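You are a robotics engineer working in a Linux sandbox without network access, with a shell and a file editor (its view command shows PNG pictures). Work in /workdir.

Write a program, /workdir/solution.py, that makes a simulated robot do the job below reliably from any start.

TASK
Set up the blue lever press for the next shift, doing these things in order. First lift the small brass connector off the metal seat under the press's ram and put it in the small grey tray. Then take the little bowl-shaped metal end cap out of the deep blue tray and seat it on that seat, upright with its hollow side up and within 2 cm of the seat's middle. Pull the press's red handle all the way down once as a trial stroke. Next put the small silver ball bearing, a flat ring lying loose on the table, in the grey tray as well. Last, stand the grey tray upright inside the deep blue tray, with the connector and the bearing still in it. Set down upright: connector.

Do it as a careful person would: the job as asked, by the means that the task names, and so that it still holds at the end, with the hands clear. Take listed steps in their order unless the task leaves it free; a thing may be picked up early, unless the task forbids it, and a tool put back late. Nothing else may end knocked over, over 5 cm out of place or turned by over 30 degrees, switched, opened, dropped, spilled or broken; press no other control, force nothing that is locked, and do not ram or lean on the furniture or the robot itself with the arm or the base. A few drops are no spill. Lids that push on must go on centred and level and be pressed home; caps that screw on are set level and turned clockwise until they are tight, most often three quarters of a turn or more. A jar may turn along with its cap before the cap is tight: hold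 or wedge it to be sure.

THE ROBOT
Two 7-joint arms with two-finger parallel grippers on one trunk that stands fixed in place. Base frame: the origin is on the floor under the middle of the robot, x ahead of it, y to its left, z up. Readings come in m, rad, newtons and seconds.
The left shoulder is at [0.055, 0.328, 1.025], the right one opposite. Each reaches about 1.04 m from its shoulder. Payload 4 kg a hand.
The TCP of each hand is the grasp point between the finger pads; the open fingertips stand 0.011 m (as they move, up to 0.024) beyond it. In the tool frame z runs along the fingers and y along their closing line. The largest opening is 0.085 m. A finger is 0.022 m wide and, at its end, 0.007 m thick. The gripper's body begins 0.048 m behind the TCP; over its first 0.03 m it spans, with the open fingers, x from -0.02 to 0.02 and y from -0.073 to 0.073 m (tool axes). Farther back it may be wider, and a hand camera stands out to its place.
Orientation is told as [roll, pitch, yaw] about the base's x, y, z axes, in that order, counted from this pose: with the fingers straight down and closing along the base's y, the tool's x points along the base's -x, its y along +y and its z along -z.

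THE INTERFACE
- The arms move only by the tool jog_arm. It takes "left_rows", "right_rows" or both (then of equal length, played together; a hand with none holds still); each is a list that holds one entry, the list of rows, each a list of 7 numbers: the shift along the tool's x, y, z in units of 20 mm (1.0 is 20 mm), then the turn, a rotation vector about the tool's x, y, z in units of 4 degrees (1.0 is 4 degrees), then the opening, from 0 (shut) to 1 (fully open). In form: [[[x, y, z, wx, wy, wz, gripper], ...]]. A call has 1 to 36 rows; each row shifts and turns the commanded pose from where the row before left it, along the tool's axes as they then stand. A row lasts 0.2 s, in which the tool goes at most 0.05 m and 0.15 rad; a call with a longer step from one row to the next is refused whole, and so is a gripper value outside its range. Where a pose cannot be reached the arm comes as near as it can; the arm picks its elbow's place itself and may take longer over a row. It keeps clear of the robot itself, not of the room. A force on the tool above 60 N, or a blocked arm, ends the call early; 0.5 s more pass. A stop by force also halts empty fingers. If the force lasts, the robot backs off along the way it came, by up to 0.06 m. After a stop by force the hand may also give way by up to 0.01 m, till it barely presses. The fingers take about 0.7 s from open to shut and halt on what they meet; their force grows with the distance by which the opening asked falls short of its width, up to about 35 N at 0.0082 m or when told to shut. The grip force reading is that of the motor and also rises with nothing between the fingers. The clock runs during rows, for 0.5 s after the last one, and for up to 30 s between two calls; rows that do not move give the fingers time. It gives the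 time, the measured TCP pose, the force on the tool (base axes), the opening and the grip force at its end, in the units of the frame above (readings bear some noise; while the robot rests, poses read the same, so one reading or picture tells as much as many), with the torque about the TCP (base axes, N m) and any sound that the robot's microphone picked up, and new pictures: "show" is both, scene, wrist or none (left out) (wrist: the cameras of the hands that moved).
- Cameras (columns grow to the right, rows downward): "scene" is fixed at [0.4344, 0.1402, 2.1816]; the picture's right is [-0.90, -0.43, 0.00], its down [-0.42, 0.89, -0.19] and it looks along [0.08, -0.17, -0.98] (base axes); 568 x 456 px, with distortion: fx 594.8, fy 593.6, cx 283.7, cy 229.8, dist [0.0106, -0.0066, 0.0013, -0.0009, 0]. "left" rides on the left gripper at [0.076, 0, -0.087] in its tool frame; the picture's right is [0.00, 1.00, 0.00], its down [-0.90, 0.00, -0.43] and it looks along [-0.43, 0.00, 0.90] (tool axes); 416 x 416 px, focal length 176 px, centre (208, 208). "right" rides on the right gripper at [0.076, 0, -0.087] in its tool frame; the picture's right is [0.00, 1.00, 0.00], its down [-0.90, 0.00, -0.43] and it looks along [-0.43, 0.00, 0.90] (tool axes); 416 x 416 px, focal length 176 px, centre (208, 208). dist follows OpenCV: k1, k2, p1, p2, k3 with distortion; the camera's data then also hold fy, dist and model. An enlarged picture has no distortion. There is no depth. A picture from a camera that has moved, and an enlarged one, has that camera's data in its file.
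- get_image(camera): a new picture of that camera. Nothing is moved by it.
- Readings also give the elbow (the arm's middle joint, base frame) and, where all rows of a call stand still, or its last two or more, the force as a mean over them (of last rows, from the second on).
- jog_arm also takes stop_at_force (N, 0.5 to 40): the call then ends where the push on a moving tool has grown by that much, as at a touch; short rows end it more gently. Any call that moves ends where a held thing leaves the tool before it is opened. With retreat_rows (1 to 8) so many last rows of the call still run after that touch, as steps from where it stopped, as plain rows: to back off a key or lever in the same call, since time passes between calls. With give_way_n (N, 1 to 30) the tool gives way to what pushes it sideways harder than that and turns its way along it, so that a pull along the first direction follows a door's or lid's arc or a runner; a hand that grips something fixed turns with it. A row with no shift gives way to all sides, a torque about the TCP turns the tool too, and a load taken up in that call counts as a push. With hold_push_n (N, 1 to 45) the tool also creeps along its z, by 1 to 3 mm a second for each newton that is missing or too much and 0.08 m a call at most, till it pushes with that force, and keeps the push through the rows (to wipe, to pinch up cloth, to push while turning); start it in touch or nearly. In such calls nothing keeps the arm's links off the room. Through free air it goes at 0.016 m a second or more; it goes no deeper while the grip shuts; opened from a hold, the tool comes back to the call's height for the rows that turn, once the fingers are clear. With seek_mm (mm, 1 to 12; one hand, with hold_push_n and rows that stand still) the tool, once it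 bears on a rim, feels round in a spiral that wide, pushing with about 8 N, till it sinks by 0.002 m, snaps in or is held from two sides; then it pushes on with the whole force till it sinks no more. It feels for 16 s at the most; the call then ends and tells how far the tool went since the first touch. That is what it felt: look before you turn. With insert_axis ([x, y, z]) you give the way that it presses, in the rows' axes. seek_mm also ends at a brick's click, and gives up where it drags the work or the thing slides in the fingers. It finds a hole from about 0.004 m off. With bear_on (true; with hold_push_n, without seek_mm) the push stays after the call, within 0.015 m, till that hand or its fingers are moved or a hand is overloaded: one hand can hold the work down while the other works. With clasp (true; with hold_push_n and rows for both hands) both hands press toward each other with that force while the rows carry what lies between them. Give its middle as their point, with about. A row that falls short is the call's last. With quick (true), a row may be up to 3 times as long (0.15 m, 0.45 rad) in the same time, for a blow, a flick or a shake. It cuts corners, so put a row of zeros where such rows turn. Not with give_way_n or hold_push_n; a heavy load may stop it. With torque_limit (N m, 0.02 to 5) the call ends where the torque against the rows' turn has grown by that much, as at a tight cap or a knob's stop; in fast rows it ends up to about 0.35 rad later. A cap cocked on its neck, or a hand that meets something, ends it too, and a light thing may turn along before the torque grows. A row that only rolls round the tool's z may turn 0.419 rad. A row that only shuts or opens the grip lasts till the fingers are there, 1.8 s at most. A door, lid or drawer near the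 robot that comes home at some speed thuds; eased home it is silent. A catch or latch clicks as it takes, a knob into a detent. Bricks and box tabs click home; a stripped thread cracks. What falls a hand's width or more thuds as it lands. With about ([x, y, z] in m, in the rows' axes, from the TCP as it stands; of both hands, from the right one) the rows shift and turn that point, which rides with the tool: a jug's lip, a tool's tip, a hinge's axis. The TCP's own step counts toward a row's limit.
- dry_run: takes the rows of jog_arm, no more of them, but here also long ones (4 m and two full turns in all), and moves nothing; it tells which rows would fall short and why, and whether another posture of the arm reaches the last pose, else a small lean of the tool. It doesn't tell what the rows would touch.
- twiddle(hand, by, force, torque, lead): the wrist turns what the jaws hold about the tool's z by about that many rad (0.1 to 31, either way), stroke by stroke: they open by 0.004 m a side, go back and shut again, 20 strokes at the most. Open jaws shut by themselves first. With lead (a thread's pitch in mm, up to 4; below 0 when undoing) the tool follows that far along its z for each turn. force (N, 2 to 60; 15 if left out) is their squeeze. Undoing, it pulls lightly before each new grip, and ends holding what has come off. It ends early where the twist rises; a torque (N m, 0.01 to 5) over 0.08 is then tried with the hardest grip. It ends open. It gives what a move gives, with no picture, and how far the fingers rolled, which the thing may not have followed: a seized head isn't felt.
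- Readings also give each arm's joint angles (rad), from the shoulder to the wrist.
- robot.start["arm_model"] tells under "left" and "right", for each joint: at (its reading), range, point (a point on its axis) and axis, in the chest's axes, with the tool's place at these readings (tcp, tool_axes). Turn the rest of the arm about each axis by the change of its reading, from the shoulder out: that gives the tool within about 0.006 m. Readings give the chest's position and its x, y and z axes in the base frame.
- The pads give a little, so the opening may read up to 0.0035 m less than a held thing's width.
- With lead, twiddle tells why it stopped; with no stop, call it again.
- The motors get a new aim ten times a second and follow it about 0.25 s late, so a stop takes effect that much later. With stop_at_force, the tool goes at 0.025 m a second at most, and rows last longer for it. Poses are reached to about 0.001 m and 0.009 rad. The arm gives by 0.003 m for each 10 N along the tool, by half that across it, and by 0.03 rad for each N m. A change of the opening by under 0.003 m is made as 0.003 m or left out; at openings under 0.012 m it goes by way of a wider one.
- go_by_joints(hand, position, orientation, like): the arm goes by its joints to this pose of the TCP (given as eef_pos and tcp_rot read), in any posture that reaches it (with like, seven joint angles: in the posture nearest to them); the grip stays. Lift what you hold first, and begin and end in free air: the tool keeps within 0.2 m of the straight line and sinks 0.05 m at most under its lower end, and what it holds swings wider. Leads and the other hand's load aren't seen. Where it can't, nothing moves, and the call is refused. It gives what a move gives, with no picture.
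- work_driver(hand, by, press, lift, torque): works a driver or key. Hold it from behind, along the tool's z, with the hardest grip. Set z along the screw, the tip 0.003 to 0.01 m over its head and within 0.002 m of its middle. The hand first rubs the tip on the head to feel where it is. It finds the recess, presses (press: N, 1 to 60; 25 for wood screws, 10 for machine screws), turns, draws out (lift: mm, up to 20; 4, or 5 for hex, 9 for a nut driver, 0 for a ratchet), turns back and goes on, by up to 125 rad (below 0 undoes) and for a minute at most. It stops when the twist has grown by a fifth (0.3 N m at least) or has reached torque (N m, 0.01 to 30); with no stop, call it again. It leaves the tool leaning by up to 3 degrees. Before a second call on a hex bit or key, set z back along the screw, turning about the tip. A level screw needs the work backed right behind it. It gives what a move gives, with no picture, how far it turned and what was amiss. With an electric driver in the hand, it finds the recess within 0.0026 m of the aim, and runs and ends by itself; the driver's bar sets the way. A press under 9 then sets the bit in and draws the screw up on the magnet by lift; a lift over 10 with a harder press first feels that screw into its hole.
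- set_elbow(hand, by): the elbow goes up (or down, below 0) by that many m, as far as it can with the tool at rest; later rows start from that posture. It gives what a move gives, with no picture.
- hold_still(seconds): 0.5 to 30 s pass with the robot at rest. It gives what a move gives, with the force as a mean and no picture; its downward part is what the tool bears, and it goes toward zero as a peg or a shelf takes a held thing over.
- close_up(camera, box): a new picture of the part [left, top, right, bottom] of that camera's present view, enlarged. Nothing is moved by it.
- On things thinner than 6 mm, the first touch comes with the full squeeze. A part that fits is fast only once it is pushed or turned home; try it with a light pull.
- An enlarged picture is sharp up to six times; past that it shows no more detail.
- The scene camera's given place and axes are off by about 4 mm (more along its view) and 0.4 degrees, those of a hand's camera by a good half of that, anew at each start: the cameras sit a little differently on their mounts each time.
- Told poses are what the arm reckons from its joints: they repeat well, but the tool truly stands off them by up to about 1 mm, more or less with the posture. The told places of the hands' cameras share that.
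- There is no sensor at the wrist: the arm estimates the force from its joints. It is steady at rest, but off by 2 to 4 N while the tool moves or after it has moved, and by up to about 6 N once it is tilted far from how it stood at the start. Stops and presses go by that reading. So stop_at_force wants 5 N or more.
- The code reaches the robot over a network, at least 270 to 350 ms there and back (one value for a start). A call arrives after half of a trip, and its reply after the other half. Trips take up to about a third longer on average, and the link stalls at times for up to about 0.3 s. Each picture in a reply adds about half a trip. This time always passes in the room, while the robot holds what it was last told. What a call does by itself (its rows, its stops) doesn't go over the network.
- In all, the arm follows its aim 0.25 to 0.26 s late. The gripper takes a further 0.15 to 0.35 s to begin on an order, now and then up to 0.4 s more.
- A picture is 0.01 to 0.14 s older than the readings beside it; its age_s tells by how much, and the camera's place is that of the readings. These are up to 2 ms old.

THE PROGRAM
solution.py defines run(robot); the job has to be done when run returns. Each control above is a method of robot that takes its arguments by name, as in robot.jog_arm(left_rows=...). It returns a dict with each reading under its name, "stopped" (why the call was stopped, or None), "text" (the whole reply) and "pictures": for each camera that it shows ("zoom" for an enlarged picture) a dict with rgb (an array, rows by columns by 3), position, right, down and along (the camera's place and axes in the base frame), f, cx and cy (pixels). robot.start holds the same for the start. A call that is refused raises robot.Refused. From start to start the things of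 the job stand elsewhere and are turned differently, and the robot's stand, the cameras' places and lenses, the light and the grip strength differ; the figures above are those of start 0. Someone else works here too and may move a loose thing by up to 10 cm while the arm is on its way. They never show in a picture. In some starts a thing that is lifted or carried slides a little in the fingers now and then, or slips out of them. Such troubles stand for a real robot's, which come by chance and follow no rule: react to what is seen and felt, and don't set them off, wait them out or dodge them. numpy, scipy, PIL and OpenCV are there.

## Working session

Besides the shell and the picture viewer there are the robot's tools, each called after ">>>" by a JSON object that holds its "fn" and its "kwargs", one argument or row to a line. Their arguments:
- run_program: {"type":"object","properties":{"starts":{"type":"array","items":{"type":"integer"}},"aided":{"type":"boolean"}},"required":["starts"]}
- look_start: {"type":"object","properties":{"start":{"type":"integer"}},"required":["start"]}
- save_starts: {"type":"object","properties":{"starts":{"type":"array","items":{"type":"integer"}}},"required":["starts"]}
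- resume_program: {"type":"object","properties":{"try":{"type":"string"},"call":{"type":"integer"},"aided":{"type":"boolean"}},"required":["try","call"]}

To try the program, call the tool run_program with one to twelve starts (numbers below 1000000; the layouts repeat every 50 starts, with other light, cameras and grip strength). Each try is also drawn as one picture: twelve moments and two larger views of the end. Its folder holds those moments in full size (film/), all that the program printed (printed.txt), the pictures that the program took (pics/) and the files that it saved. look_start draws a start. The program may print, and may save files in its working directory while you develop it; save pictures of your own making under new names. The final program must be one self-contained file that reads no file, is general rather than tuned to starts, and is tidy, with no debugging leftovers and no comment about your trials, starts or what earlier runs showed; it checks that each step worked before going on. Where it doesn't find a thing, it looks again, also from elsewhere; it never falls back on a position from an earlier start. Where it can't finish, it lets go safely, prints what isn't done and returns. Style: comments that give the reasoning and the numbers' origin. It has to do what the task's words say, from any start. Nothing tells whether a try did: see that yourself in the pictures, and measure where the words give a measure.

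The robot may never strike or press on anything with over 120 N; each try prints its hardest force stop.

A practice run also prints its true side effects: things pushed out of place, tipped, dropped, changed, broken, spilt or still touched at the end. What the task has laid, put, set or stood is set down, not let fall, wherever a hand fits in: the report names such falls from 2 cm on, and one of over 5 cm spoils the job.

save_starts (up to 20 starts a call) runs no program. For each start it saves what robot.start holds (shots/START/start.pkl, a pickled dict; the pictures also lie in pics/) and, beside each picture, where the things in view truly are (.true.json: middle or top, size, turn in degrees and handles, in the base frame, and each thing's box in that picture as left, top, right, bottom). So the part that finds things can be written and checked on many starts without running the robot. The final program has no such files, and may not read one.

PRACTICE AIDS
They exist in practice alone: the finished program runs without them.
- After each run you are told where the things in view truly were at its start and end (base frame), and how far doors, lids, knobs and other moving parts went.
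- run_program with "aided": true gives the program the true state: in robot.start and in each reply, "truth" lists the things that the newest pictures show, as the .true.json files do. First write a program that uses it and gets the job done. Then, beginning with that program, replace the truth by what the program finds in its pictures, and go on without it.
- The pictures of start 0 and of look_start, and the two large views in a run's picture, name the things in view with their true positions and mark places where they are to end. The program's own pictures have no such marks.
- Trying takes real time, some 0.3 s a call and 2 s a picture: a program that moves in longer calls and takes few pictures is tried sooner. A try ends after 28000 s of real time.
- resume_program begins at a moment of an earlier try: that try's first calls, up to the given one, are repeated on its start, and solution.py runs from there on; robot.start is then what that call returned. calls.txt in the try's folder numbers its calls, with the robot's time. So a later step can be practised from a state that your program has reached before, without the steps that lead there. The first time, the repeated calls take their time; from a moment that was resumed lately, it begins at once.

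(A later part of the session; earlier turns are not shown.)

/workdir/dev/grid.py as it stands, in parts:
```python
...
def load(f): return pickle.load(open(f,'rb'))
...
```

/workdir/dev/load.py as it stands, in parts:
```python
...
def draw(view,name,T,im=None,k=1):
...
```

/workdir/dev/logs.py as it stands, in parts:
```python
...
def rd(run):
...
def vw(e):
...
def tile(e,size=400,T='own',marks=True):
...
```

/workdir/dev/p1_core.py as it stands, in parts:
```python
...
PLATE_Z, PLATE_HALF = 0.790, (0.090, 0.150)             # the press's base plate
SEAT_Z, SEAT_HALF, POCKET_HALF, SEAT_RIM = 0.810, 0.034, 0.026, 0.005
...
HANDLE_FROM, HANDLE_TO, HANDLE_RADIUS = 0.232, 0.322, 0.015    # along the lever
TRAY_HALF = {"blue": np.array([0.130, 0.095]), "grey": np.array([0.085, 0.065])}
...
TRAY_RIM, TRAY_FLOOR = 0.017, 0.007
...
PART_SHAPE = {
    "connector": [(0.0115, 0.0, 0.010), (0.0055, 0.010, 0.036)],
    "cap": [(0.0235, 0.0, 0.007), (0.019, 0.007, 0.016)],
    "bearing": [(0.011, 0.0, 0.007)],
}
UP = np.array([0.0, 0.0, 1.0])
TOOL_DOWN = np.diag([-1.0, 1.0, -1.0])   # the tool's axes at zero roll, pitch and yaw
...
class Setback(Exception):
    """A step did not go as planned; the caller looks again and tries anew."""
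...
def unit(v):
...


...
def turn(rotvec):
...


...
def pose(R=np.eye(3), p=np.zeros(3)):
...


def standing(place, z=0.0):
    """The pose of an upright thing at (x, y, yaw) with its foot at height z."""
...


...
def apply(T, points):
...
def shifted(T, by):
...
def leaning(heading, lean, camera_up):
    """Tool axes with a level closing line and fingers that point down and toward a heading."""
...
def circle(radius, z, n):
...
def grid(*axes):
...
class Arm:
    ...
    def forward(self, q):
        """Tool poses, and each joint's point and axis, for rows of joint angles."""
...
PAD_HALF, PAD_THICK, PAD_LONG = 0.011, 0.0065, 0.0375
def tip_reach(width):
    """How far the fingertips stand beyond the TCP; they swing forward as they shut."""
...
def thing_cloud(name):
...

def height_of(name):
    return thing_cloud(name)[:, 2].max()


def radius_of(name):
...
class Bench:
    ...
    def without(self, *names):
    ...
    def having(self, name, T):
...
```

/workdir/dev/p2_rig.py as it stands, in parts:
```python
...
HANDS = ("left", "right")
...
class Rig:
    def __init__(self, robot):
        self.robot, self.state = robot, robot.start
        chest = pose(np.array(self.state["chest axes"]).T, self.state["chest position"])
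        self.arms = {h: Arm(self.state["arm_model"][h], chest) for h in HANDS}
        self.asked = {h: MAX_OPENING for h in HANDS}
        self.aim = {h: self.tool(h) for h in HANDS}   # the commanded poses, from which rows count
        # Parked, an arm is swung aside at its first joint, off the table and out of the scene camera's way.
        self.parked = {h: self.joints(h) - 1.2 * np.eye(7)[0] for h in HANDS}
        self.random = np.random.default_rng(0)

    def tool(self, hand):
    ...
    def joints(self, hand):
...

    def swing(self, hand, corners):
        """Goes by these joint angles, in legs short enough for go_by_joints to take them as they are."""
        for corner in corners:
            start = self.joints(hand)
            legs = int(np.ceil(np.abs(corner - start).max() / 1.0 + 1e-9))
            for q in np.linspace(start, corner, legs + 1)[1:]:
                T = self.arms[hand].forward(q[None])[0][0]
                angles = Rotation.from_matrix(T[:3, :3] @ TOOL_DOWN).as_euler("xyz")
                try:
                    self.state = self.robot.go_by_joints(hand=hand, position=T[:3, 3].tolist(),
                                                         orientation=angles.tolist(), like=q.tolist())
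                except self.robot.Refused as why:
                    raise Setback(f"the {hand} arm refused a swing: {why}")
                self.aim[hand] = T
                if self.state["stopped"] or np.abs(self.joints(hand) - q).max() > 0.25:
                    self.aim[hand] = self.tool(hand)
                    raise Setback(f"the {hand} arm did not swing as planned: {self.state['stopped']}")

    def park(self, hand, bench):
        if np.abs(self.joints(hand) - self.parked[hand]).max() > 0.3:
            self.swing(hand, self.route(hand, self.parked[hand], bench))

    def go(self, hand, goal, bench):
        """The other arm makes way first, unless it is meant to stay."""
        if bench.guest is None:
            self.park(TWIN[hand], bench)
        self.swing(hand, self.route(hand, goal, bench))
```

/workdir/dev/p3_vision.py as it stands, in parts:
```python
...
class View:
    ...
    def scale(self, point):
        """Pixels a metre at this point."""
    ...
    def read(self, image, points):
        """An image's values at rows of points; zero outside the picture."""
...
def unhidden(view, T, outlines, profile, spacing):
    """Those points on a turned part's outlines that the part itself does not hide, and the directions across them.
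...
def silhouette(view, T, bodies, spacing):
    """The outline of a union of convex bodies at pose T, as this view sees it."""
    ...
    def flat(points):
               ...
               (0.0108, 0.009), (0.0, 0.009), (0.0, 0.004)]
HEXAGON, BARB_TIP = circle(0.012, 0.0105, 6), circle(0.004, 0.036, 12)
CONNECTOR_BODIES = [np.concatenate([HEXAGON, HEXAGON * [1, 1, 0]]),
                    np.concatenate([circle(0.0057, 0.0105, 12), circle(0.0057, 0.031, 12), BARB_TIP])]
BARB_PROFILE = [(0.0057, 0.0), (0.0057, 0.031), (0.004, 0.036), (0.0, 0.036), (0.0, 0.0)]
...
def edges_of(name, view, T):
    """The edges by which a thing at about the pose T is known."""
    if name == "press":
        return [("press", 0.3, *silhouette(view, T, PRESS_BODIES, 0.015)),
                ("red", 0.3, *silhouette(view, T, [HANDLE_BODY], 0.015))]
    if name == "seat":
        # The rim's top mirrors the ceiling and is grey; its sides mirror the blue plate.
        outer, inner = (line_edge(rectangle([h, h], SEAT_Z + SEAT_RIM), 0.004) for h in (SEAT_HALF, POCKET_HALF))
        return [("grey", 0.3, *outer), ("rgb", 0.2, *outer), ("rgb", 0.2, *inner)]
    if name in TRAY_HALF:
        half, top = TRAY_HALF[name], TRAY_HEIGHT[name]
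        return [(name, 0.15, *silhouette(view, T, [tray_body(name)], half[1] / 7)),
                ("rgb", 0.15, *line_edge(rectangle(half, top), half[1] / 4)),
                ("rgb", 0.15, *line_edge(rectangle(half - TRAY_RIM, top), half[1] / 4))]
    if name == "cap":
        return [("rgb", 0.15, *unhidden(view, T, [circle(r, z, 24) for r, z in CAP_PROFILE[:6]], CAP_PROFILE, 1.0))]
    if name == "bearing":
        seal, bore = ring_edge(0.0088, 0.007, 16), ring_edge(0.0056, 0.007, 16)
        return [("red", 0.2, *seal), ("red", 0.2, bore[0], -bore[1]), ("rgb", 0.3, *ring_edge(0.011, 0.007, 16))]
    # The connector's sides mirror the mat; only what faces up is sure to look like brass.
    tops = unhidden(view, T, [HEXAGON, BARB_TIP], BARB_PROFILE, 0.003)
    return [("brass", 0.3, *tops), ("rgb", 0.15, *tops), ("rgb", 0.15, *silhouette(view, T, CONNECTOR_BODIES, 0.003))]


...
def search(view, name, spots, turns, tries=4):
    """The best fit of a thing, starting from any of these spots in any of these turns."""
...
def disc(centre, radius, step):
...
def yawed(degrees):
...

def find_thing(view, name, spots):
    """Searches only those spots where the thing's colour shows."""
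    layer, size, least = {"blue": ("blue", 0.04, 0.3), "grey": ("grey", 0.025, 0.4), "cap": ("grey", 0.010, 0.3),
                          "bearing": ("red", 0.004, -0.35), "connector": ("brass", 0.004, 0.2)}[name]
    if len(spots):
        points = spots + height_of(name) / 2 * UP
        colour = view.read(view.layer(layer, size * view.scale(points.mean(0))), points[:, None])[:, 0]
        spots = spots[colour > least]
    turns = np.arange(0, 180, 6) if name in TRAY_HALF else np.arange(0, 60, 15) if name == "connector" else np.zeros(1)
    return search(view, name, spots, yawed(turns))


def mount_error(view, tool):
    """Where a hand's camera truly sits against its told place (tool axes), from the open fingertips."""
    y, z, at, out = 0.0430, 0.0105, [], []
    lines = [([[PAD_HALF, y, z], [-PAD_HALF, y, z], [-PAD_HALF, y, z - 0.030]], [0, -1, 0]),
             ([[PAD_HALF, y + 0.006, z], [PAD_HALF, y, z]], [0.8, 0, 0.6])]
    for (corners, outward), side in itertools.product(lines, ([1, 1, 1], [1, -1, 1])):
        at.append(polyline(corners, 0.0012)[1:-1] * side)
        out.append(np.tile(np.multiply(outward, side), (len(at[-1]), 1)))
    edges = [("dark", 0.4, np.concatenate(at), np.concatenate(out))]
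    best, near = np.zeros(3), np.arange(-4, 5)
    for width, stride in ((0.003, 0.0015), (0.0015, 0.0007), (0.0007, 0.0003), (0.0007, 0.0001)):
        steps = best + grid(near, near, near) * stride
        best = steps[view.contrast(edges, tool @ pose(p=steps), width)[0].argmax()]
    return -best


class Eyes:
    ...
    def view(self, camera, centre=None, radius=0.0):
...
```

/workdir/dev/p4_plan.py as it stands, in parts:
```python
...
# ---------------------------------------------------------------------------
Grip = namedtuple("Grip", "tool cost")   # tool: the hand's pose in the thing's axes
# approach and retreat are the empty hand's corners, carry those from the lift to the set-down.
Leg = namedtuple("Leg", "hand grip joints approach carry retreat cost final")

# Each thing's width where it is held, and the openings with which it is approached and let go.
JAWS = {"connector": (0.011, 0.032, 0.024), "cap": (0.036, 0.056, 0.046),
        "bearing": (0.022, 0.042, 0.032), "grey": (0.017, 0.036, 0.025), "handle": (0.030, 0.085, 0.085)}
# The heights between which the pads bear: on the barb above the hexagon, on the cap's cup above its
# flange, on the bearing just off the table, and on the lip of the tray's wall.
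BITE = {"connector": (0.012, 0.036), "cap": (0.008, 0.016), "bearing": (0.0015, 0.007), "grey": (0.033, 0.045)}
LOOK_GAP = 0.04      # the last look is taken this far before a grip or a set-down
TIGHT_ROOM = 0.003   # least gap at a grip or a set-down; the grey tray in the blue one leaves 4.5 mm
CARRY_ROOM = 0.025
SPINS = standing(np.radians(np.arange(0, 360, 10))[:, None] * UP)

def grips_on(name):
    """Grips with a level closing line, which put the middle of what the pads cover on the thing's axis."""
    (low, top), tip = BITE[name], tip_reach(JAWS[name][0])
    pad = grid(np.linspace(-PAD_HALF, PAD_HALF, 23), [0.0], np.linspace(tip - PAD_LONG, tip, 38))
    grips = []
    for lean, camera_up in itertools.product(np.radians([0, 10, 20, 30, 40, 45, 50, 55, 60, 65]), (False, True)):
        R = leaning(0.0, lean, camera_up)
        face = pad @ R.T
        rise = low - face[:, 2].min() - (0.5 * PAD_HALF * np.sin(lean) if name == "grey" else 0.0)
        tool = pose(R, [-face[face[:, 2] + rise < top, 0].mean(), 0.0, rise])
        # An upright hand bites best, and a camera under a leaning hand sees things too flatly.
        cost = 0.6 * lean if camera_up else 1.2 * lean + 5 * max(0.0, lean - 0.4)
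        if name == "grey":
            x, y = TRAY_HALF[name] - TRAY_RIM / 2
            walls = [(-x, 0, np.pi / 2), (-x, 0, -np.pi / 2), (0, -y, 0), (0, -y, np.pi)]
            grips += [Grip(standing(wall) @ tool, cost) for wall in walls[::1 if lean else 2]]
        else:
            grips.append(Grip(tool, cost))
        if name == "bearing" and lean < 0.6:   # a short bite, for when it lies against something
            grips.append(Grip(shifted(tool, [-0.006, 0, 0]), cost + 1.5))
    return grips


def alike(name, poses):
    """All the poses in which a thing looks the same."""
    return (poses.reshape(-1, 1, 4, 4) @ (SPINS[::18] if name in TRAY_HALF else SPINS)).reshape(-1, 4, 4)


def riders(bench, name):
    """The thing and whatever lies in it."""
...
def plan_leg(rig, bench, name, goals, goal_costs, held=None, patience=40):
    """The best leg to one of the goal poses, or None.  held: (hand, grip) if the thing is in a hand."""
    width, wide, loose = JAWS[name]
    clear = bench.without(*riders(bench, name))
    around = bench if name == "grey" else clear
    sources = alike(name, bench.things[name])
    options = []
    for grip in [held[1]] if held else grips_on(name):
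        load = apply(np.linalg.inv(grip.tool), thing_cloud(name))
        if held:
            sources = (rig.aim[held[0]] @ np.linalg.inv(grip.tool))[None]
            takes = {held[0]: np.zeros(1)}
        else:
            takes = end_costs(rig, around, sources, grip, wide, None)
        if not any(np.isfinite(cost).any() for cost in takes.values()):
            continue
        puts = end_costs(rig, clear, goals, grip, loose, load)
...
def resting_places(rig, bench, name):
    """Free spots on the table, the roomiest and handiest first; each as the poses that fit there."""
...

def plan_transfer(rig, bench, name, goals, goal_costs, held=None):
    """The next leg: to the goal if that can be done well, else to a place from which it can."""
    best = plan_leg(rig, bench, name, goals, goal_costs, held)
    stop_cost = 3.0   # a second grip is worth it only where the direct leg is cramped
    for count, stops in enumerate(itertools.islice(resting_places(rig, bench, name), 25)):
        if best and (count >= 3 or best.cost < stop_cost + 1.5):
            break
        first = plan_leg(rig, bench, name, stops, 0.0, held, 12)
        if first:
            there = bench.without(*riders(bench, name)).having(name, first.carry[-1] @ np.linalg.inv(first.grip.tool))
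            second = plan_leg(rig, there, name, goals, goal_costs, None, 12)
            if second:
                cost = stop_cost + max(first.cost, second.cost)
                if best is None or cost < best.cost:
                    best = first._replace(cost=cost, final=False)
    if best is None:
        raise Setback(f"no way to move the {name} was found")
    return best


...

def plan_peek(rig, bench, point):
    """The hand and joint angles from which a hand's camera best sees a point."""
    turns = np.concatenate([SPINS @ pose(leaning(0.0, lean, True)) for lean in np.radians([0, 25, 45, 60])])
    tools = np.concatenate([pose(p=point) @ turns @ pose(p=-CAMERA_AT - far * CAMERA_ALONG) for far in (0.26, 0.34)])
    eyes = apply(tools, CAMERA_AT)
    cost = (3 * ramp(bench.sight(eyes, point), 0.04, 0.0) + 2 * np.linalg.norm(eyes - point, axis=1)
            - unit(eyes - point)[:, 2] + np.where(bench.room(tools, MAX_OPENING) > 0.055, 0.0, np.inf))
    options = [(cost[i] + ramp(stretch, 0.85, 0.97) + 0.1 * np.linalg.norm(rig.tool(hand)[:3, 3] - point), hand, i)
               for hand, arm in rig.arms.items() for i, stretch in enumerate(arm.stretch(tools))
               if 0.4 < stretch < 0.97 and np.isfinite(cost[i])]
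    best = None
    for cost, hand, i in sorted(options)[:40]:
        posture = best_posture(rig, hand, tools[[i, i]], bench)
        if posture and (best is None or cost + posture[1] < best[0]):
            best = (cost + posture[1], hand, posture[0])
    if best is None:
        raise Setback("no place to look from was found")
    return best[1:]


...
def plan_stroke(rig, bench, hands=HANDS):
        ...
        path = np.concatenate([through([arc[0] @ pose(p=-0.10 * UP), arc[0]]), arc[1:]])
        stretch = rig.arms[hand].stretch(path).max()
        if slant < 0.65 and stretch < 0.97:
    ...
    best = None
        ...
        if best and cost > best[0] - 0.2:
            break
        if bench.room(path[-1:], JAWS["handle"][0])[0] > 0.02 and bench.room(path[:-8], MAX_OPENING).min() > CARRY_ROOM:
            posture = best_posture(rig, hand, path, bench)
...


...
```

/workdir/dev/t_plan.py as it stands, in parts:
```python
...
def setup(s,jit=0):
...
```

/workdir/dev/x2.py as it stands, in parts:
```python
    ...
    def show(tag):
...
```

View /workdir/m.png

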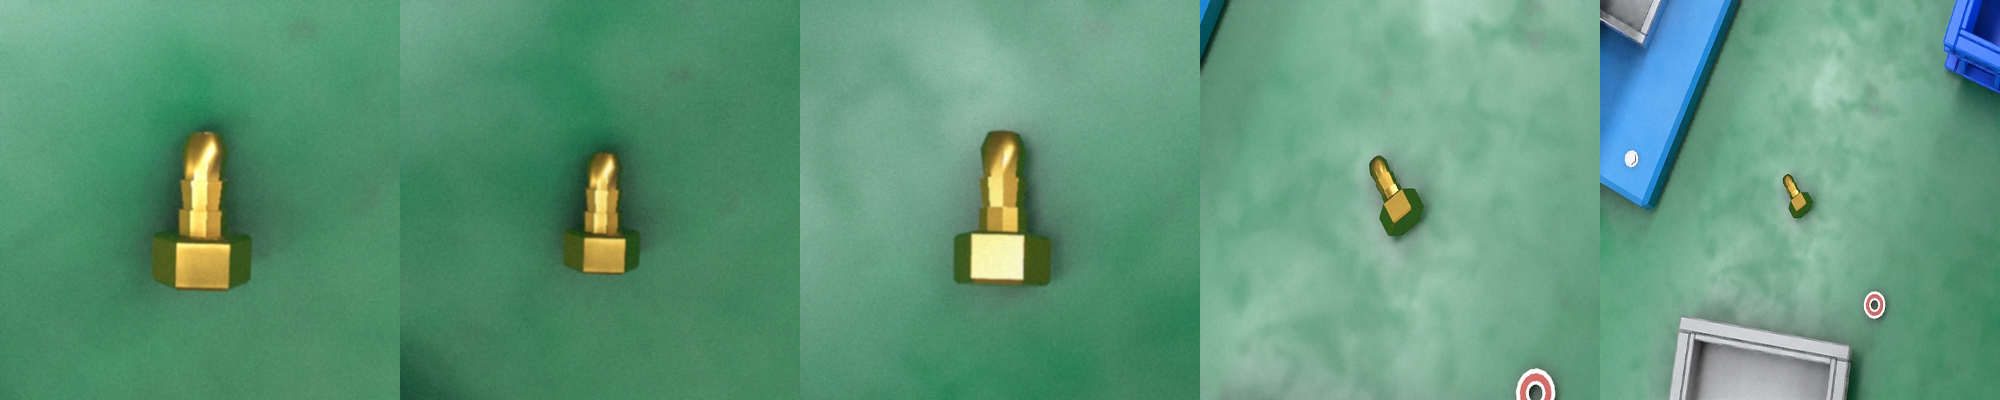

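```bash
cd /workdir/dev; mkdir -p bak2; cp p*.py x_debug.py bak2/; python - <<'EOF'
import re
def sub(f,a,b,n=1):
    s=open(f).read(); assert s.count(a)>=1,(f,a); 
    if n==1: assert s.count(a)==1,(f,a,s.count(a))
    open(f,'w').write(s.replace(a,b))
# ---- core
sub('p1_core.py','''def height_of(name):
    return thing_cloud(name)[:, 2].max()
''','''# How a part may come to rest after a fall, against the spot under its middle: the
# connector on its hexagon's edge and its barb, the cap hollow side down.
FALLEN = {"connector": pose(turn([0, np.radians(103), 0]), [-0.0175, 0, 0.0125]),
          "cap": pose(turn([0, np.pi, 0]), [0, 0, 0.016])}


def upright(T):
    return T[2, 2] > 0.9


def height_of(name):
    return thing_cloud(name)[:, 2].max()


def middle_of(name, T):
    return apply(T, height_of(name) / 2 * UP)
''')
# ---- rig
sub('p2_rig.py','''        self.parked = {h: self.joints(h) - 1.2 * np.eye(7)[0] for h in HANDS}
''','''        self.parked = {h: np.maximum(self.joints(h) - 1.2 * np.eye(7)[0], self.arms[h].limits[:, 0] + 0.05)
                       for h in HANDS}
''')
s=open('p2_rig.py').read()
a=s.index('    def swing(self, hand, corners):'); b=s.index('    def park(')
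s=s[:a]+'''    def swing(self, hand, corners):
        """Goes by these joint angles, in legs short enough for go_by_joints to take them as they are."""
        for corner in corners:
            way = np.linspace(self.joints(hand), corner, 61)[1:]
            # Near a straight wrist a longer leg may end in another posture than the one asked for.
            stride = np.where(np.abs(way[:, 5]) < 0.4, 0.2, 1.0)
            effort = np.cumsum(np.abs(way[1] - way[0]).max() / stride)
            for share in np.linspace(0, 1, int(effort[-1]) + 2)[1:]:
                self.swing_leg(hand, way[np.searchsorted(effort, share * effort[-1])])

    def swing_leg(self, hand, q):
        T = self.arms[hand].forward(q[None])[0][0]
        angles = Rotation.from_matrix(T[:3, :3] @ TOOL_DOWN).as_euler("xyz")
        try:
            self.state = self.robot.go_by_joints(hand=hand, position=T[:3, 3].tolist(),
                                                 orientation=angles.tolist(), like=q.tolist())
        except self.robot.Refused as why:
            if np.abs(q - self.joints(hand)).max() < 0.15:
                raise Setback(f"the {hand} arm refused a swing: {why}")
            self.swing_leg(hand, (self.joints(hand) + q) / 2)
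            return self.swing_leg(hand, q)
        self.aim[hand] = T
        if self.state["stopped"] or np.abs(self.joints(hand) - q).max() > 0.25:
            self.aim[hand] = self.tool(hand)
            raise Setback(f"the {hand} arm did not swing as planned: {self.state['stopped']}")

'''+s[b:]
open('p2_rig.py','w').write(s)
# ---- vision
sub('p3_vision.py','''    if name == "cap":
        return [("rgb", 0.15, *unhidden(''','''    if name == "cap" and not upright(T):   # a plain disc
        outline = silhouette(view, T, [np.concatenate([circle(r, z, 32) for r, z in UPTURNED_PROFILE])], 0.005)
        return [("grey", 0.3, *outline), ("rgb", 0.15, *outline)]
    if name == "cap":
        return [("rgb", 0.15, *unhidden(''')
sub('p3_vision.py','''    # The connector's sides mirror the mat; only what faces up is sure to look like brass.
    tops = unhidden(view, T, [HEXAGON, BARB_TIP], BARB_PROFILE, 0.003)
    return [("brass", 0.3, *tops), ("rgb", 0.15, *tops), ("rgb", 0.15, *silhouette(view, T, CONNECTOR_BODIES, 0.003))]
''','''    outline = silhouette(view, T, CONNECTOR_BODIES, 0.003)
    if not upright(T):
        return [("brass", 0.3, *outline), ("rgb", 0.15, *outline)]
    # The connector's sides mirror the mat; only what faces up is sure to look like brass.
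    tops = unhidden(view, T, [HEXAGON, BARB_TIP], BARB_PROFILE, 0.003)
    return [("brass", 0.3, *tops), ("rgb", 0.15, *tops), ("rgb", 0.15, *outline)]
''')
sub('p3_vision.py','''HEXAGON, BARB_TIP =''','''UPTURNED_PROFILE = [(0.024, 0.004), (0.024, 0.0063), (0.0181, 0.016)]
HEXAGON, BARB_TIP =''')
sub('p3_vision.py','''def find_thing(view, name, spots):
''','''def find_thing(view, name, spots, fallen=False):
''')
sub('p3_vision.py','''    turns = np.arange(0, 180, 6) if name in TRAY_HALF else np.arange(0, 60, 15) if name == "connector" else np.zeros(1)
''','''    if fallen:
        return search(view, name, spots, yawed(np.arange(0, 360, 15 if name == "connector" else 360)) @ FALLEN[name])
    turns = np.arange(0, 180, 6) if name in TRAY_HALF else np.arange(0, 60, 15) if name == "connector" else np.zeros(1)
''')
EOF
cat > t_fall.py <<'EOF'
from logs import *
ims=[]
for p,t in pickle.load(open('../runs/016_start0/lying.pkl','rb')):
    v=View(p); c=np.array([*t['centre'][:2],.75]); sp=disc(c+[.004,.003,0],0.03,0.002)
    t0=time.time(); a=find_thing(v,'connector',sp); t1=time.time(); b=find_thing(v,'connector',sp,True)
    print('lying: up %.2f fallen %.2f'%(a[1],b[1]),(middle_of('connector',b[0])-t['centre'])*1e3,np.degrees(np.arctan2(b[0][1,2],b[0][0,2])),t1-t0,time.time()-t1)
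    ims.append(draw(v,'connector',b[0],k=400/v.rgb.shape[0]))
for run in ['009_start0','009_start2','009_start15']:
    k=0
    for e in rd(run):
        if e['name'] in('connector','cap') and e['T'] is not None:
            t=e['truth'].get(e['name'])
            if not t: continue
            v=vw(e); c=np.array([*t['centre'][:2],t['foot_top_z'][0] if t['tilt']<90 else t['foot_top_z'][0]])
            if t['tilt']>90: 
                k+=1
                if k>14: continue
            sp=disc(c+[.004,.003,0],0.02,0.002)
            a=find_thing(v,e['name'],sp); b=find_thing(v,e['name'],sp,True)
            print(run,e['n'],e['name'],e['cam'],'tilt',t['tilt'],t['foot_top_z'],'up %.2f fallen %.2f v%.2f'%(a[1],b[1],b[2]),None if b[0] is None else (middle_of(e['name'],b[0])-t['centre'])*1e3)
            if t['tilt']>90 and b[0] is not None and len(ims)<12: ims.append(draw(v,'cap',b[0],k=400/v.rgb.shape[0]))
show(ims,4)
EOF
python t_fall.py
```

```text
lying: up 0.15 fallen 0.51 [-0.634  1.145 -0.549] -31.27288615832405 0.23368549346923828 0.32051944732666016
lying: up 0.14 fallen 0.49 [-0.677  1.516 -0.549] -31.193662073189248 0.23940300941467285 0.3254203796386719
lying: up 0.17 fallen 0.52 [-0.621  0.485 -0.549] -30.835563451232485 0.24695229530334473 0.3162877559661865
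lying: up 0.25 fallen 0.63 [10.316 -3.612 -0.549] -30.596831036594637 0.24578595161437988 0.3235440254211426
lying: up 0.31 fallen 0.66 [10.239 -3.735 -0.549] -30.517606951459793 0.1939229965209961 0.27581167221069336
009_start0 14 connector leftz tilt 0 [0.81, 0.846] up 0.49 fallen 0.28 v1.00 [ 8.222 -0.08  -9.549]
009_start0 19 cap scene tilt 0 [0.757, 0.773] up 0.36 fallen 0.62 v1.00 [ 1.383 -0.957  0.   ]
009_start0 20 cap scenez tilt 0 [0.757, 0.773] up 0.65 fallen 0.58 v1.00 [ 1.606 -2.106  0.   ]
009_start0 30 connector leftz tilt 0 [0.81, 0.846] up 0.52 fallen 0.24 v1.00 [ 7.765 -5.001 -9.549]
009_start0 32 connector leftz tilt 0 [0.81, 0.846] up 0.59 fallen 0.21 v0.80 [ 5.911  5.079 -9.549]
009_start0 46 connector leftz tilt 0 [0.757, 0.793] up 0.39 fallen 0.21 v1.00 [-11.986  -0.585  -9.549]
009_start0 57 cap rightz tilt 0 [0.757, 0.773] up 0.65 fallen 0.37 v1.00 [2.4   2.075 0.   ]
009_start0 59 cap rightz tilt 0 [0.757, 0.773] up 0.63 fallen 0.33 v1.00 [2.175 2.2   0.   ]
009_start0 72 cap rightz tilt 0 [0.75, 0.766] up 0.62 fallen 0.44 v1.00 [1.5  2.85 0.  ]
009_start0 78 cap rightz tilt 0 [0.75, 0.766] up 0.66 fallen 0.36 v1.00 [0.75  0.925 0.   ]
009_start0 80 cap rightz tilt 0 [0.75, 0.766] up 0.67 fallen 0.32 v1.00 [0.425 0.925 0.   ]
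009_start0 88 cap rightz tilt 1 [0.833, 0.85] up 0.47 fallen 0.36 v0.53 [ 0.45  1.35 -1.  ]
009_start0 97 cap rightz tilt 0 [0.81, 0.826] up 0.46 fallen 0.37 v1.00 [0.  0.5 0. ]
009_start0 111 cap leftz tilt 0 [0.81, 0.826] up 0.46 fallen 0.33 v1.00 [-2.025  0.625  0.   ]
009_start2 15 connector leftz tilt 0 [0.81, 0.846] up 0.53 fallen 0.20 v1.00 [  4.797 -10.235  -9.549]
009_start2 19 cap scene tilt 0 [0.757, 0.773] up 0.39 fallen 0.58 v1.00 [2.6   3.232 0.   ]
009_start2 20 cap scenez tilt 0 [0.757, 0.773] up 0.66 fallen 0.39 v1.00 [0.396 3.5   0.   ]
009_start2 61 connector leftz tilt 0 [0.81, 0.846] up 0.52 fallen 0.27 v1.00 [ 6.713 -5.938 -9.549]
009_start2 63 connector leftz tilt 0 [0.81, 0.846] up 0.61 fallen 0.22 v0.80 [ 3.554  6.265 -9.549]
009_start2 77 connector leftz tilt 0 [0.757, 0.793] up 0.53 fallen 0.22 v1.00 [-11.166  -5.934  -9.549]
009_start2 85 cap rightz tilt 0 [0.757, 0.773] up 0.61 fallen 0.33 v1.00 [0.325 0.125 0.   ]
009_start2 87 cap rightz tilt 0 [0.757, 0.773] up 0.56 fallen 0.30 v1.00 [1.25  0.575 0.   ]
009_start2 99 cap scenez tilt 0 [0.75, 0.766] up 0.04 fallen 0.03 v0.56 [-0.923 36.31   0.   ]
009_start2 103 cap scene tilt 0 [0.75, 0.766] up 0.45 fallen 0.66 v1.00 [-1.686  4.869  0.   ]
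009_start2 104 cap scenez tilt 0 [0.75, 0.766] up 0.65 fallen 0.69 v1.00 [-1.145  4.711  0.   ]
009_start2 111 cap rightz tilt 0 [0.75, 0.766] up 0.65 fallen 0.34 v1.00 [-1.325  2.15   0.   ]
009_start2 113 cap rightz tilt 0 [0.75, 0.766] up 0.65 fallen 0.33 v1.00 [-0.425  2.375  0.   ]
009_start2 121 cap rightz tilt 0 [0.838, 0.854] up 0.55 fallen 0.34 v0.53 [-0.575  0.95   0.   ]
009_start2 129 cap rightz tilt 0 [0.81, 0.826] up 0.47 fallen 0.35 v1.00 [-2.175  1.575  0.   ]
009_start2 141 cap leftz tilt 0 [0.81, 0.826] up 0.43 fallen 0.45 v1.00 [-1.45   0.575  0.   ]
009_start15 14 connector leftz tilt 0 [0.81, 0.846] up 0.53 fallen 0.27 v1.00 [ 9.582 -0.065 -9.549]
009_start15 17 cap scene tilt 0 [0.757, 0.773] up 0.39 fallen 0.48 v1.00 [ 2.52  -0.651  0.   ]
009_start15 18 cap scenez tilt 0 [0.757, 0.773] up 0.64 fallen 0.45 v1.00 [ 0.75  -1.855  0.   ]
009_start15 311 connector leftz tilt 0 [0.81, 0.846] up 0.57 fallen 0.25 v1.00 [ 8.869  2.161 -9.549]
009_start15 313 connector leftz tilt 0 [0.81, 0.846] up 0.55 fallen 0.22 v0.77 [-0.694  6.807 -9.549]
009_start15 327 connector leftz tilt 0 [0.757, 0.793] up 0.48 fallen 0.21 v1.00 [ 1.195 11.491 -9.549]
009_start15 333 cap leftz tilt 0 [0.757, 0.773] up 0.64 fallen 0.24 v1.00 [ 0.3  -4.85  0.  ]
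009_start15 335 cap leftz tilt 0 [0.757, 0.773] up 0.62 fallen 0.21 v1.00 [ 0.4  -5.85  0.  ]
009_start15 342 cap scenez tilt 180 [0.757, 0.773] up 0.00 fallen 0.00 v0.09 [-45.389 -37.088   0.   ]
009_start15 347 cap scene tilt 180 [0.757, 0.773] up 0.32 fallen 0.72 v1.00 [ 0.948 -0.709  0.   ]
009_start15 348 cap scenez tilt 180 [0.757, 0.773] up 0.19 fallen 0.73 v1.00 [ 0.75 -0.5   0.  ]
009_start15 349 cap scenez tilt 180 [0.757, 0.773] up 0.19 fallen 0.73 v1.00 [ 0.75 -0.5   0.  ]
009_start15 350 cap scenez tilt 180 [0.757, 0.773] up 0.19 fallen 0.73 v1.00 [ 0.75 -0.5   0.  ]
009_start15 351 cap scenez tilt 180 [0.757, 0.773] up 0.19 fallen 0.73 v1.00 [ 0.75 -0.5   0.  ]
009_start15 352 cap scenez tilt 180 [0.757, 0.773] up 0.19 fallen 0.73 v1.00 [ 0.852 -0.5    0.   ]
009_start15 353 cap scenez tilt 180 [0.757, 0.773] up 0.00 fallen 0.00 v0.00 None
009_start15 354 cap scenez tilt 180 [0.757, 0.773] up 0.00 fallen 0.00 v0.00 None
009_start15 355 cap scenez tilt 180 [0.757, 0.773] up 0.00 fallen 0.00 v0.00 None
009_start15 355 cap scenez tilt 180 [0.757, 0.773] up 0.00 fallen 0.00 v0.00 None
009_start15 356 cap scenez tilt 180 [0.757, 0.773] up 0.00 fallen 0.00 v0.00 None
009_start15 360 cap left tilt 180 [0.757, 0.773] up 0.18 fallen 0.71 v1.00 [ 2.31 -1.19  0.  ]
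009_start15 363 cap left tilt 180 [0.757, 0.773] up 0.21 fallen 0.71 v1.00 [ 1.477 -1.734  0.   ]
```

View /workdir/m.png

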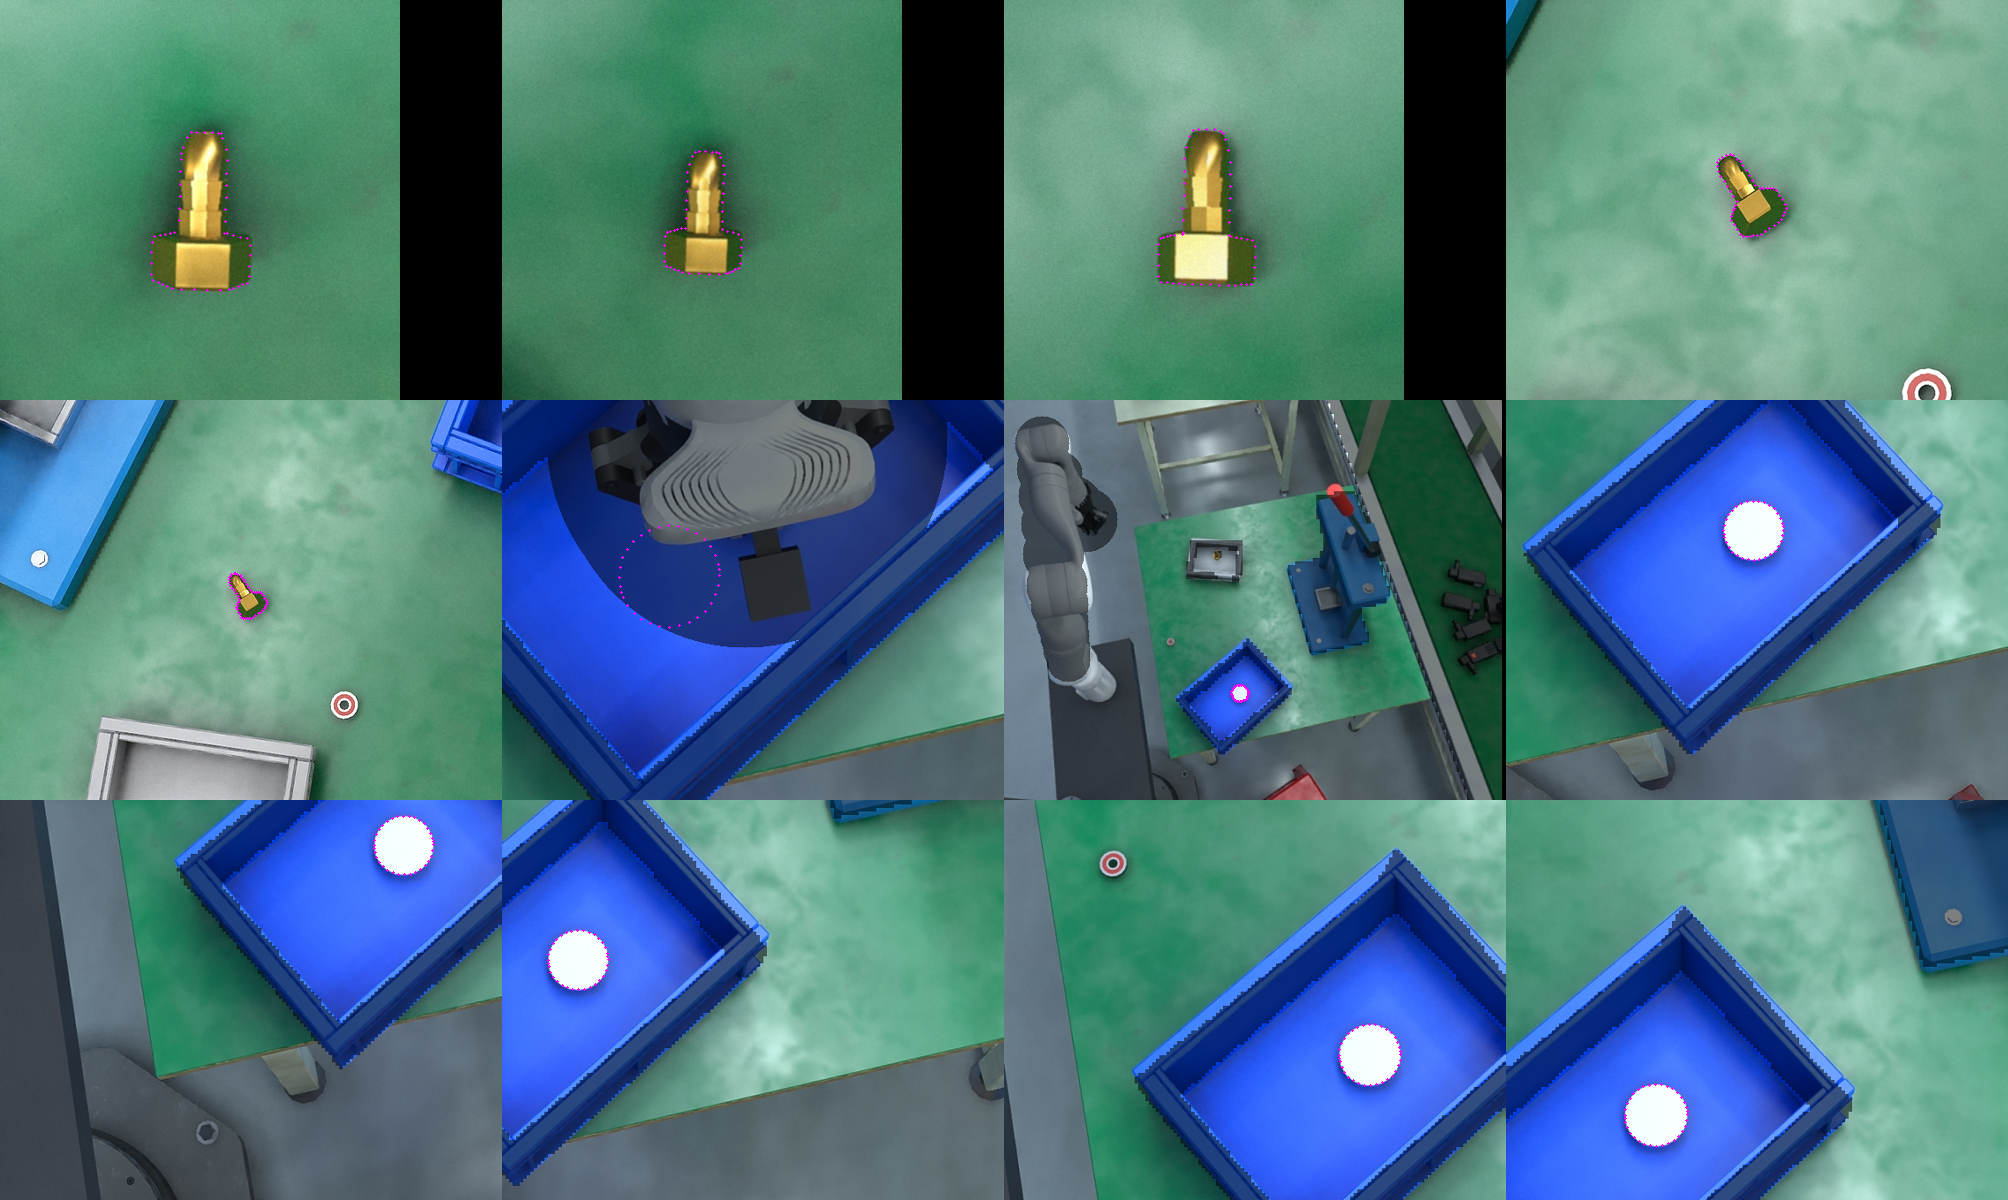

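```bash
cd /workdir/dev; python - <<'EOF'
def sub(f,a,b,n=1):
    s=open(f).read(); assert s.count(a)>=1,(f,a); 
    if n==1: assert s.count(a)==1,(f,a,s.count(a))
    open(f,'w').write(s.replace(a,b))
def between(f,a,b,new):
    s=open(f).read(); i=s.index(a); j=s.index(b,i); open(f,'w').write(s[:i]+new+s[j:])
between('p3_vision.py','def find_thing(','def mount_error','''def find_thing(view, name, spots):
    """Searches only those spots where the thing's colour shows; a part may be upright or fallen."""
    layer, size, least = {"blue": ("blue", 0.04, 0.3), "grey": ("grey", 0.025, 0.4), "cap": ("grey", 0.010, 0.3),
                          "bearing": ("red", 0.004, -0.35), "connector": ("brass", 0.004, 0.2)}[name]
    if len(spots):
        points = spots + min(height_of(name) / 2, radius_of(name)) * UP
        colour = view.read(view.layer(layer, size * view.scale(points.mean(0))), points[:, None])[:, 0]
        spots = spots[colour > least]
    turns = np.arange(0, 180, 6) if name in TRAY_HALF else np.arange(0, 60, 15) if name == "connector" else np.zeros(1)
    best = search(view, name, spots, yawed(turns))
    if name in FALLEN:
        T, score, seen = search(view, name, spots, yawed(np.arange(0, 360, 360 if name == "cap" else 15)) @ FALLEN[name])
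        # An upright cap has the disc's outline too, so the disc wins only where the rings are missing.
        best = max(best, (T, score * (0.55 if name == "cap" else 1.0), seen), key=lambda fit: fit[1])
    return best


''')
f='p4_plan.py'
sub(f,'''Grip = namedtuple("Grip", "tool cost")   # tool: the hand's pose in the thing's axes
''','''Grip = namedtuple("Grip", "tool jaws cost")   # tool: the hand's pose in the thing's axes
''')
between(f,'# Each thing\'s width where','LOOK_GAP','''# Each thing's width where it is held, and the openings with which it is approached and let go.
JAWS = {"connector": (0.011, 0.032, 0.024), "fallen connector": (0.011, 0.032, 0.024),
        "cap": (0.036, 0.056, 0.046), "fallen cap": (0.047, 0.064, 0.064),
        "bearing": (0.022, 0.042, 0.032), "grey": (0.017, 0.036, 0.025)}
# The heights between which the pads bear: on the barb above the hexagon, on the cap's cup above its
# flange, on the lip of the tray's wall, and just off the table on what lies flat.
BITE = {"connector": (0.012, 0.036), "cap": (0.007, 0.016), "grey": (0.033, 0.045),
        "bearing": (0.0015, 0.007), "fallen connector": (0.0015, 0.013), "fallen cap": (0.008, 0.016)}
''')
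between(f,'def grips_on(name):','def alike(','''def grips_on(name, fallen=False):
    """Grips with a level closing line, which put the middle of what the pads cover on the thing's axis."""
    kind = "fallen " + name if fallen else name
    jaws, (low, top) = JAWS[kind], BITE[kind]
    tip = tip_reach(jaws[0])
    pad = grid(np.linspace(-PAD_HALF, PAD_HALF, 23), [0.0], np.linspace(tip - PAD_LONG, tip, 38))
    grips = []
    for lean, camera_up in itertools.product(np.radians([0, 10, 20, 30, 40, 45, 50, 55, 60, 65]), (False, True)):
        R = leaning(0.0, lean, camera_up)
        face = pad @ R.T
        rise = low - face[:, 2].min() - (0.5 * PAD_HALF * np.sin(lean) if name == "grey" else 0.0)
        tool = pose(R, [-face[face[:, 2] + rise < top, 0].mean(), 0.0, rise])
        # An upright hand bites best, and a camera under a leaning hand sees things too flatly.
        cost = 0.6 * lean if camera_up else 1.2 * lean + 5 * max(0.0, lean - 0.4)
        if name == "grey":
            x, y = TRAY_HALF[name] - TRAY_RIM / 2
            walls = [(-x, 0, np.pi / 2), (-x, 0, -np.pi / 2), (0, -y, 0), (0, -y, np.pi)]
            tools = standing(walls[::1 if lean else 2]) @ tool
        elif kind == "fallen connector":   # from the barb's tip, and up to 1.5 mm from the hexagon
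            to_part = np.linalg.inv(FALLEN[name]) @ standing([0, 0, np.pi])
            spare = apply(to_part @ tool, pad)[:, 2].min() - BITE[name][0]
            tools = [to_part @ shifted(tool, [spare / -to_part[2, 0], 0, 0])]
        else:
            tools = [np.linalg.inv(FALLEN[name]) @ tool if fallen else tool]
        grips += [Grip(T, jaws, cost) for T in tools]
        if name == "bearing" and lean < 0.6:   # a short bite, for when it lies against something
            grips.append(Grip(shifted(tool, [-0.006, 0, 0]), jaws, cost + 1.5))
    return grips


''')
sub(f,'''    width, wide, loose = JAWS[name]
    clear = bench.without(*riders(bench, name))
    around = bench if name == "grey" else clear
    sources = alike(name, bench.things[name])
    options = []
    for grip in [held[1]] if held else grips_on(name):
''','''    grips = [held[1]] if held else grips_on(name, not upright(bench.things[name]))
    width, wide, loose = grips[0].jaws
    clear = bench.without(*riders(bench, name))
    around = bench if name == "grey" else clear
    sources = alike(name, bench.things[name])
    options = []
    for grip in grips:
''')
between(f,'def plan_transfer(','def plan_peek','''def plan_transfer(rig, bench, name, held=None, must_stop=False):
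    """The next leg: to the goal if that can be done well, else to a place from which it can."""
    fallen = not upright(bench.things[name])
    goals = goals_for(bench, name) if not fallen else righting_goals(rig, bench, name)
    best = None if must_stop else plan_leg(rig, bench, name, *goals, held)
    stop_cost = 3.0   # a second grip is worth it only where the direct leg is cramped
    for count, stops in enumerate(itertools.islice(resting_places(rig, bench, name), 25)):
        if best and (count >= 3 or best.cost < stop_cost + 1.5 or fallen):
            break
        for stops in (stops[k::3] @ FALLEN[name] for k in range(3)) if fallen else [stops]:
            first = plan_leg(rig, bench, name, stops, 0.0, held, 12)
            there = first and bench.without(*riders(bench, name)).having(name, first.carry[-1] @ np.linalg.inv(first.grip.tool))
            second = first and plan_leg(rig, there, name, *goals, None, 12)
            if second and (best is None or stop_cost + max(first.cost, second.cost) < best.cost):
                best = first._replace(cost=stop_cost + max(first.cost, second.cost), final=False)
    return best and best._replace(final=best.final and not fallen)


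def goals_for(bench, name):
    """The poses in which a thing may end, and a cost for each."""
    if name == "cap":
        return alike(name, shifted(bench.press, SEAT_Z * UP)), 0.0
    if name == "grey":
        # Off the middle, to leave room at one end for the finger outside the wall.
        return alike(name, bench.things["blue"]) @ pose(p=[0.0227, 0, TRAY_FLOOR]), 0.0
    # The connector keeps off the tray's ends, where a finger will come in to carry the tray.
    x = np.linspace(-0.024, 0.024, 5) if name == "connector" else np.linspace(-0.045, 0.045, 5)
    spots = grid(x, [-0.022, 0.0, 0.022], [TRAY_FLOOR])
    goals = alike(name, bench.things["grey"] @ pose(p=spots))
    return goals, np.repeat(10 * np.linalg.norm(spots[:, :2], axis=1) * (name == "connector"), len(SPINS))


def righting_goals(rig, bench, name):
    """Where a fallen part is set on its foot again, and a cost for each pose."""
    if name == "connector":
        return np.concatenate([SPINS[:0], *itertools.islice(resting_places(rig, bench, name), 4)]), 0.0
    # One grip cannot turn the cap over by more than 130 degrees.  So it is stood on its flange's
    # edge, well past its balance at 75 degrees, and sinks flat as the fingers open.  This is
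    # done at the front of the press's plate, where the hand has room to hang over the edge.
    tilts, flange = np.radians([50, 55, 60]), PART_SHAPE["cap"][0][0]
    on_edge = pose(turn(np.outer(tilts, [0, 1, 0])), np.outer(flange * np.sin(tilts), UP))
    spots = bench.press @ pose(p=grid([-0.045], [-0.085, -0.07, 0.07, 0.085], [PLATE_Z]))
    goals = alike(name, spots)[:, None] @ on_edge
    return goals.reshape(-1, 4, 4), np.tile(6 * (tilts - tilts[0]), len(goals))


''')
sub(f,'''JAWS["handle"][0]''','2 * HANDLE_RADIUS')
EOF
cat > t_fall2.py <<'EOF'
from t_plan import *
def d2(L,name):
    tk=L.approach[-1]; pt=L.carry[-1]; g=pt@np.linalg.inv(L.grip.tool)
    f=lambda T:'%.0f%s'%(np.degrees(np.arccos(min(1,-T[2,2]))),'u' if T[2,0]>1e-3 else 'd')
    return '%s %s->%s tilt %.0f c%.1f'%(L.hand[0],f(tk),f(pt),np.degrees(np.arccos(np.clip(g[2,2],-1,1))),L.cost),g
rng=np.random.default_rng(int(sys.argv[1]))
for s in map(int,sys.argv[1:]):
  for name,where in (('cap','blue'),('connector','table'),('connector','grey')):
    rig,B=setup(s); 
    if name=='cap': B=B.without('connector'); B.things['cap']=B.things['cap']@FALLEN['cap']
    elif where=='grey': B.things[name]=B.things['grey']@standing([*rng.uniform(-.02,.02,2),rng.uniform(0,7)],.007)@FALLEN[name]
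    else: B.things[name]=B.press@standing([-.14,rng.uniform(-.1,.1),rng.uniform(0,7)],.75)@FALLEN[name]
    o='%d %s %s:'%(s,name,where)
    for k in range(4):
        t0=time.time(); L=plan_transfer(rig,B,name)
        if not L: o+=' | FAIL %.0fs'%(time.time()-t0); break
        d,g=d2(L,name); o+=' | '+d+' %.0fs'%(time.time()-t0)
        if L.final: break
        if name=='cap' and 0.3<g[2,2]<0.9: g=pose(B.press[:3,:3],[*(g[:2,3]-0.01*unit(g[:2,2])),PLATE_Z])
        B=B.having(name,g)
    print(o,flush=True)
EOF
(python t_fall2.py 0 1 2 3 4 & python t_fall2.py 11 13 15 17 22; wait)
```

```text
11 cap blue: | FAIL 20s
0 cap blue: | FAIL 21s
11 connector table: | FAIL 2s
0 connector table: | l 55u->48d tilt 0 c1.5 0s | l 0d->0d tilt 0 c0.4 2s
0 connector grey: | FAIL 1s
11 connector grey: | l 10u->10u tilt 103 c4.0 0s | l 55u->48d tilt 0 c0.9 0s | l 10u->10u tilt 0 c0.3 1s
13 cap blue: | FAIL 15s
13 connector table: | FAIL 0s
1 cap blue: | FAIL 18s
13 connector grey: | l 10u->10u tilt 103 c6.3 0s | r 40d->63u tilt 0 c2.8 0s | r 10d->10d tilt 0 c0.5 2s
1 connector table: | r 20u->20u tilt 103 c5.6 1s | r 55u->48d tilt 0 c2.6 1s | l 20u->20u tilt 0 c0.5 1s
1 connector grey: | FAIL 0s
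15 cap blue: | FAIL 20s
2 cap blue: | FAIL 21s
15 connector table: | l 0d->0d tilt 103 c5.6 1s | l 55u->48d tilt 0 c2.6 0s | l 0d->0d tilt 0 c0.3 2s
2 connector table: | FAIL 0s
2 connector grey: | FAIL 1s
15 connector grey: | l 10u->10u tilt 103 c5.4 2s | l 55u->48d tilt 0 c1.4 0s | l 0d->0d tilt 0 c0.2 2s
3 cap blue: | FAIL 20s
17 cap blue: | FAIL 19s
17 connector table: | r 20u->20u tilt 103 c6.1 1s | l 50u->53d tilt 0 c3.1 0s | l 30u->30u tilt 0 c1.1 1s
3 connector table: | r 0d->0d tilt 103 c6.6 2s | r 40d->63u tilt 0 c3.6 0s | l 10u->10u tilt 0 c0.4 1s
17 connector grey: | l 20u->20u tilt 103 c5.1 1s | l 55u->48d tilt 0 c1.8 0s | l 30u->30u tilt 0 c0.9 1s
3 connector grey: | l 10u->10u tilt 103 c4.7 0s | l 55u->48d tilt 0 c1.6 0s | l 10u->10u tilt 0 c0.4 1s
22 cap blue: | FAIL 17s
22 connector table: | FAIL 0s
22 connector grey: | l 10u->10u tilt 103 c4.7 0s | l 55u->48d tilt 0 c1.3 0s | l 10u->10u tilt 0 c0.4 1s
4 cap blue: | FAIL 19s
4 connector table: | r 0d->0d tilt 103 c7.1 1s | r 40d->63u tilt 0 c4.1 1s | l 20u->20u tilt 0 c0.7 2s
4 connector grey: | l 0d->0d tilt 103 c5.6 1s | l 55u->48d tilt 0 c2.6 1s | l 20u->20u tilt 0 c0.5 1s
```

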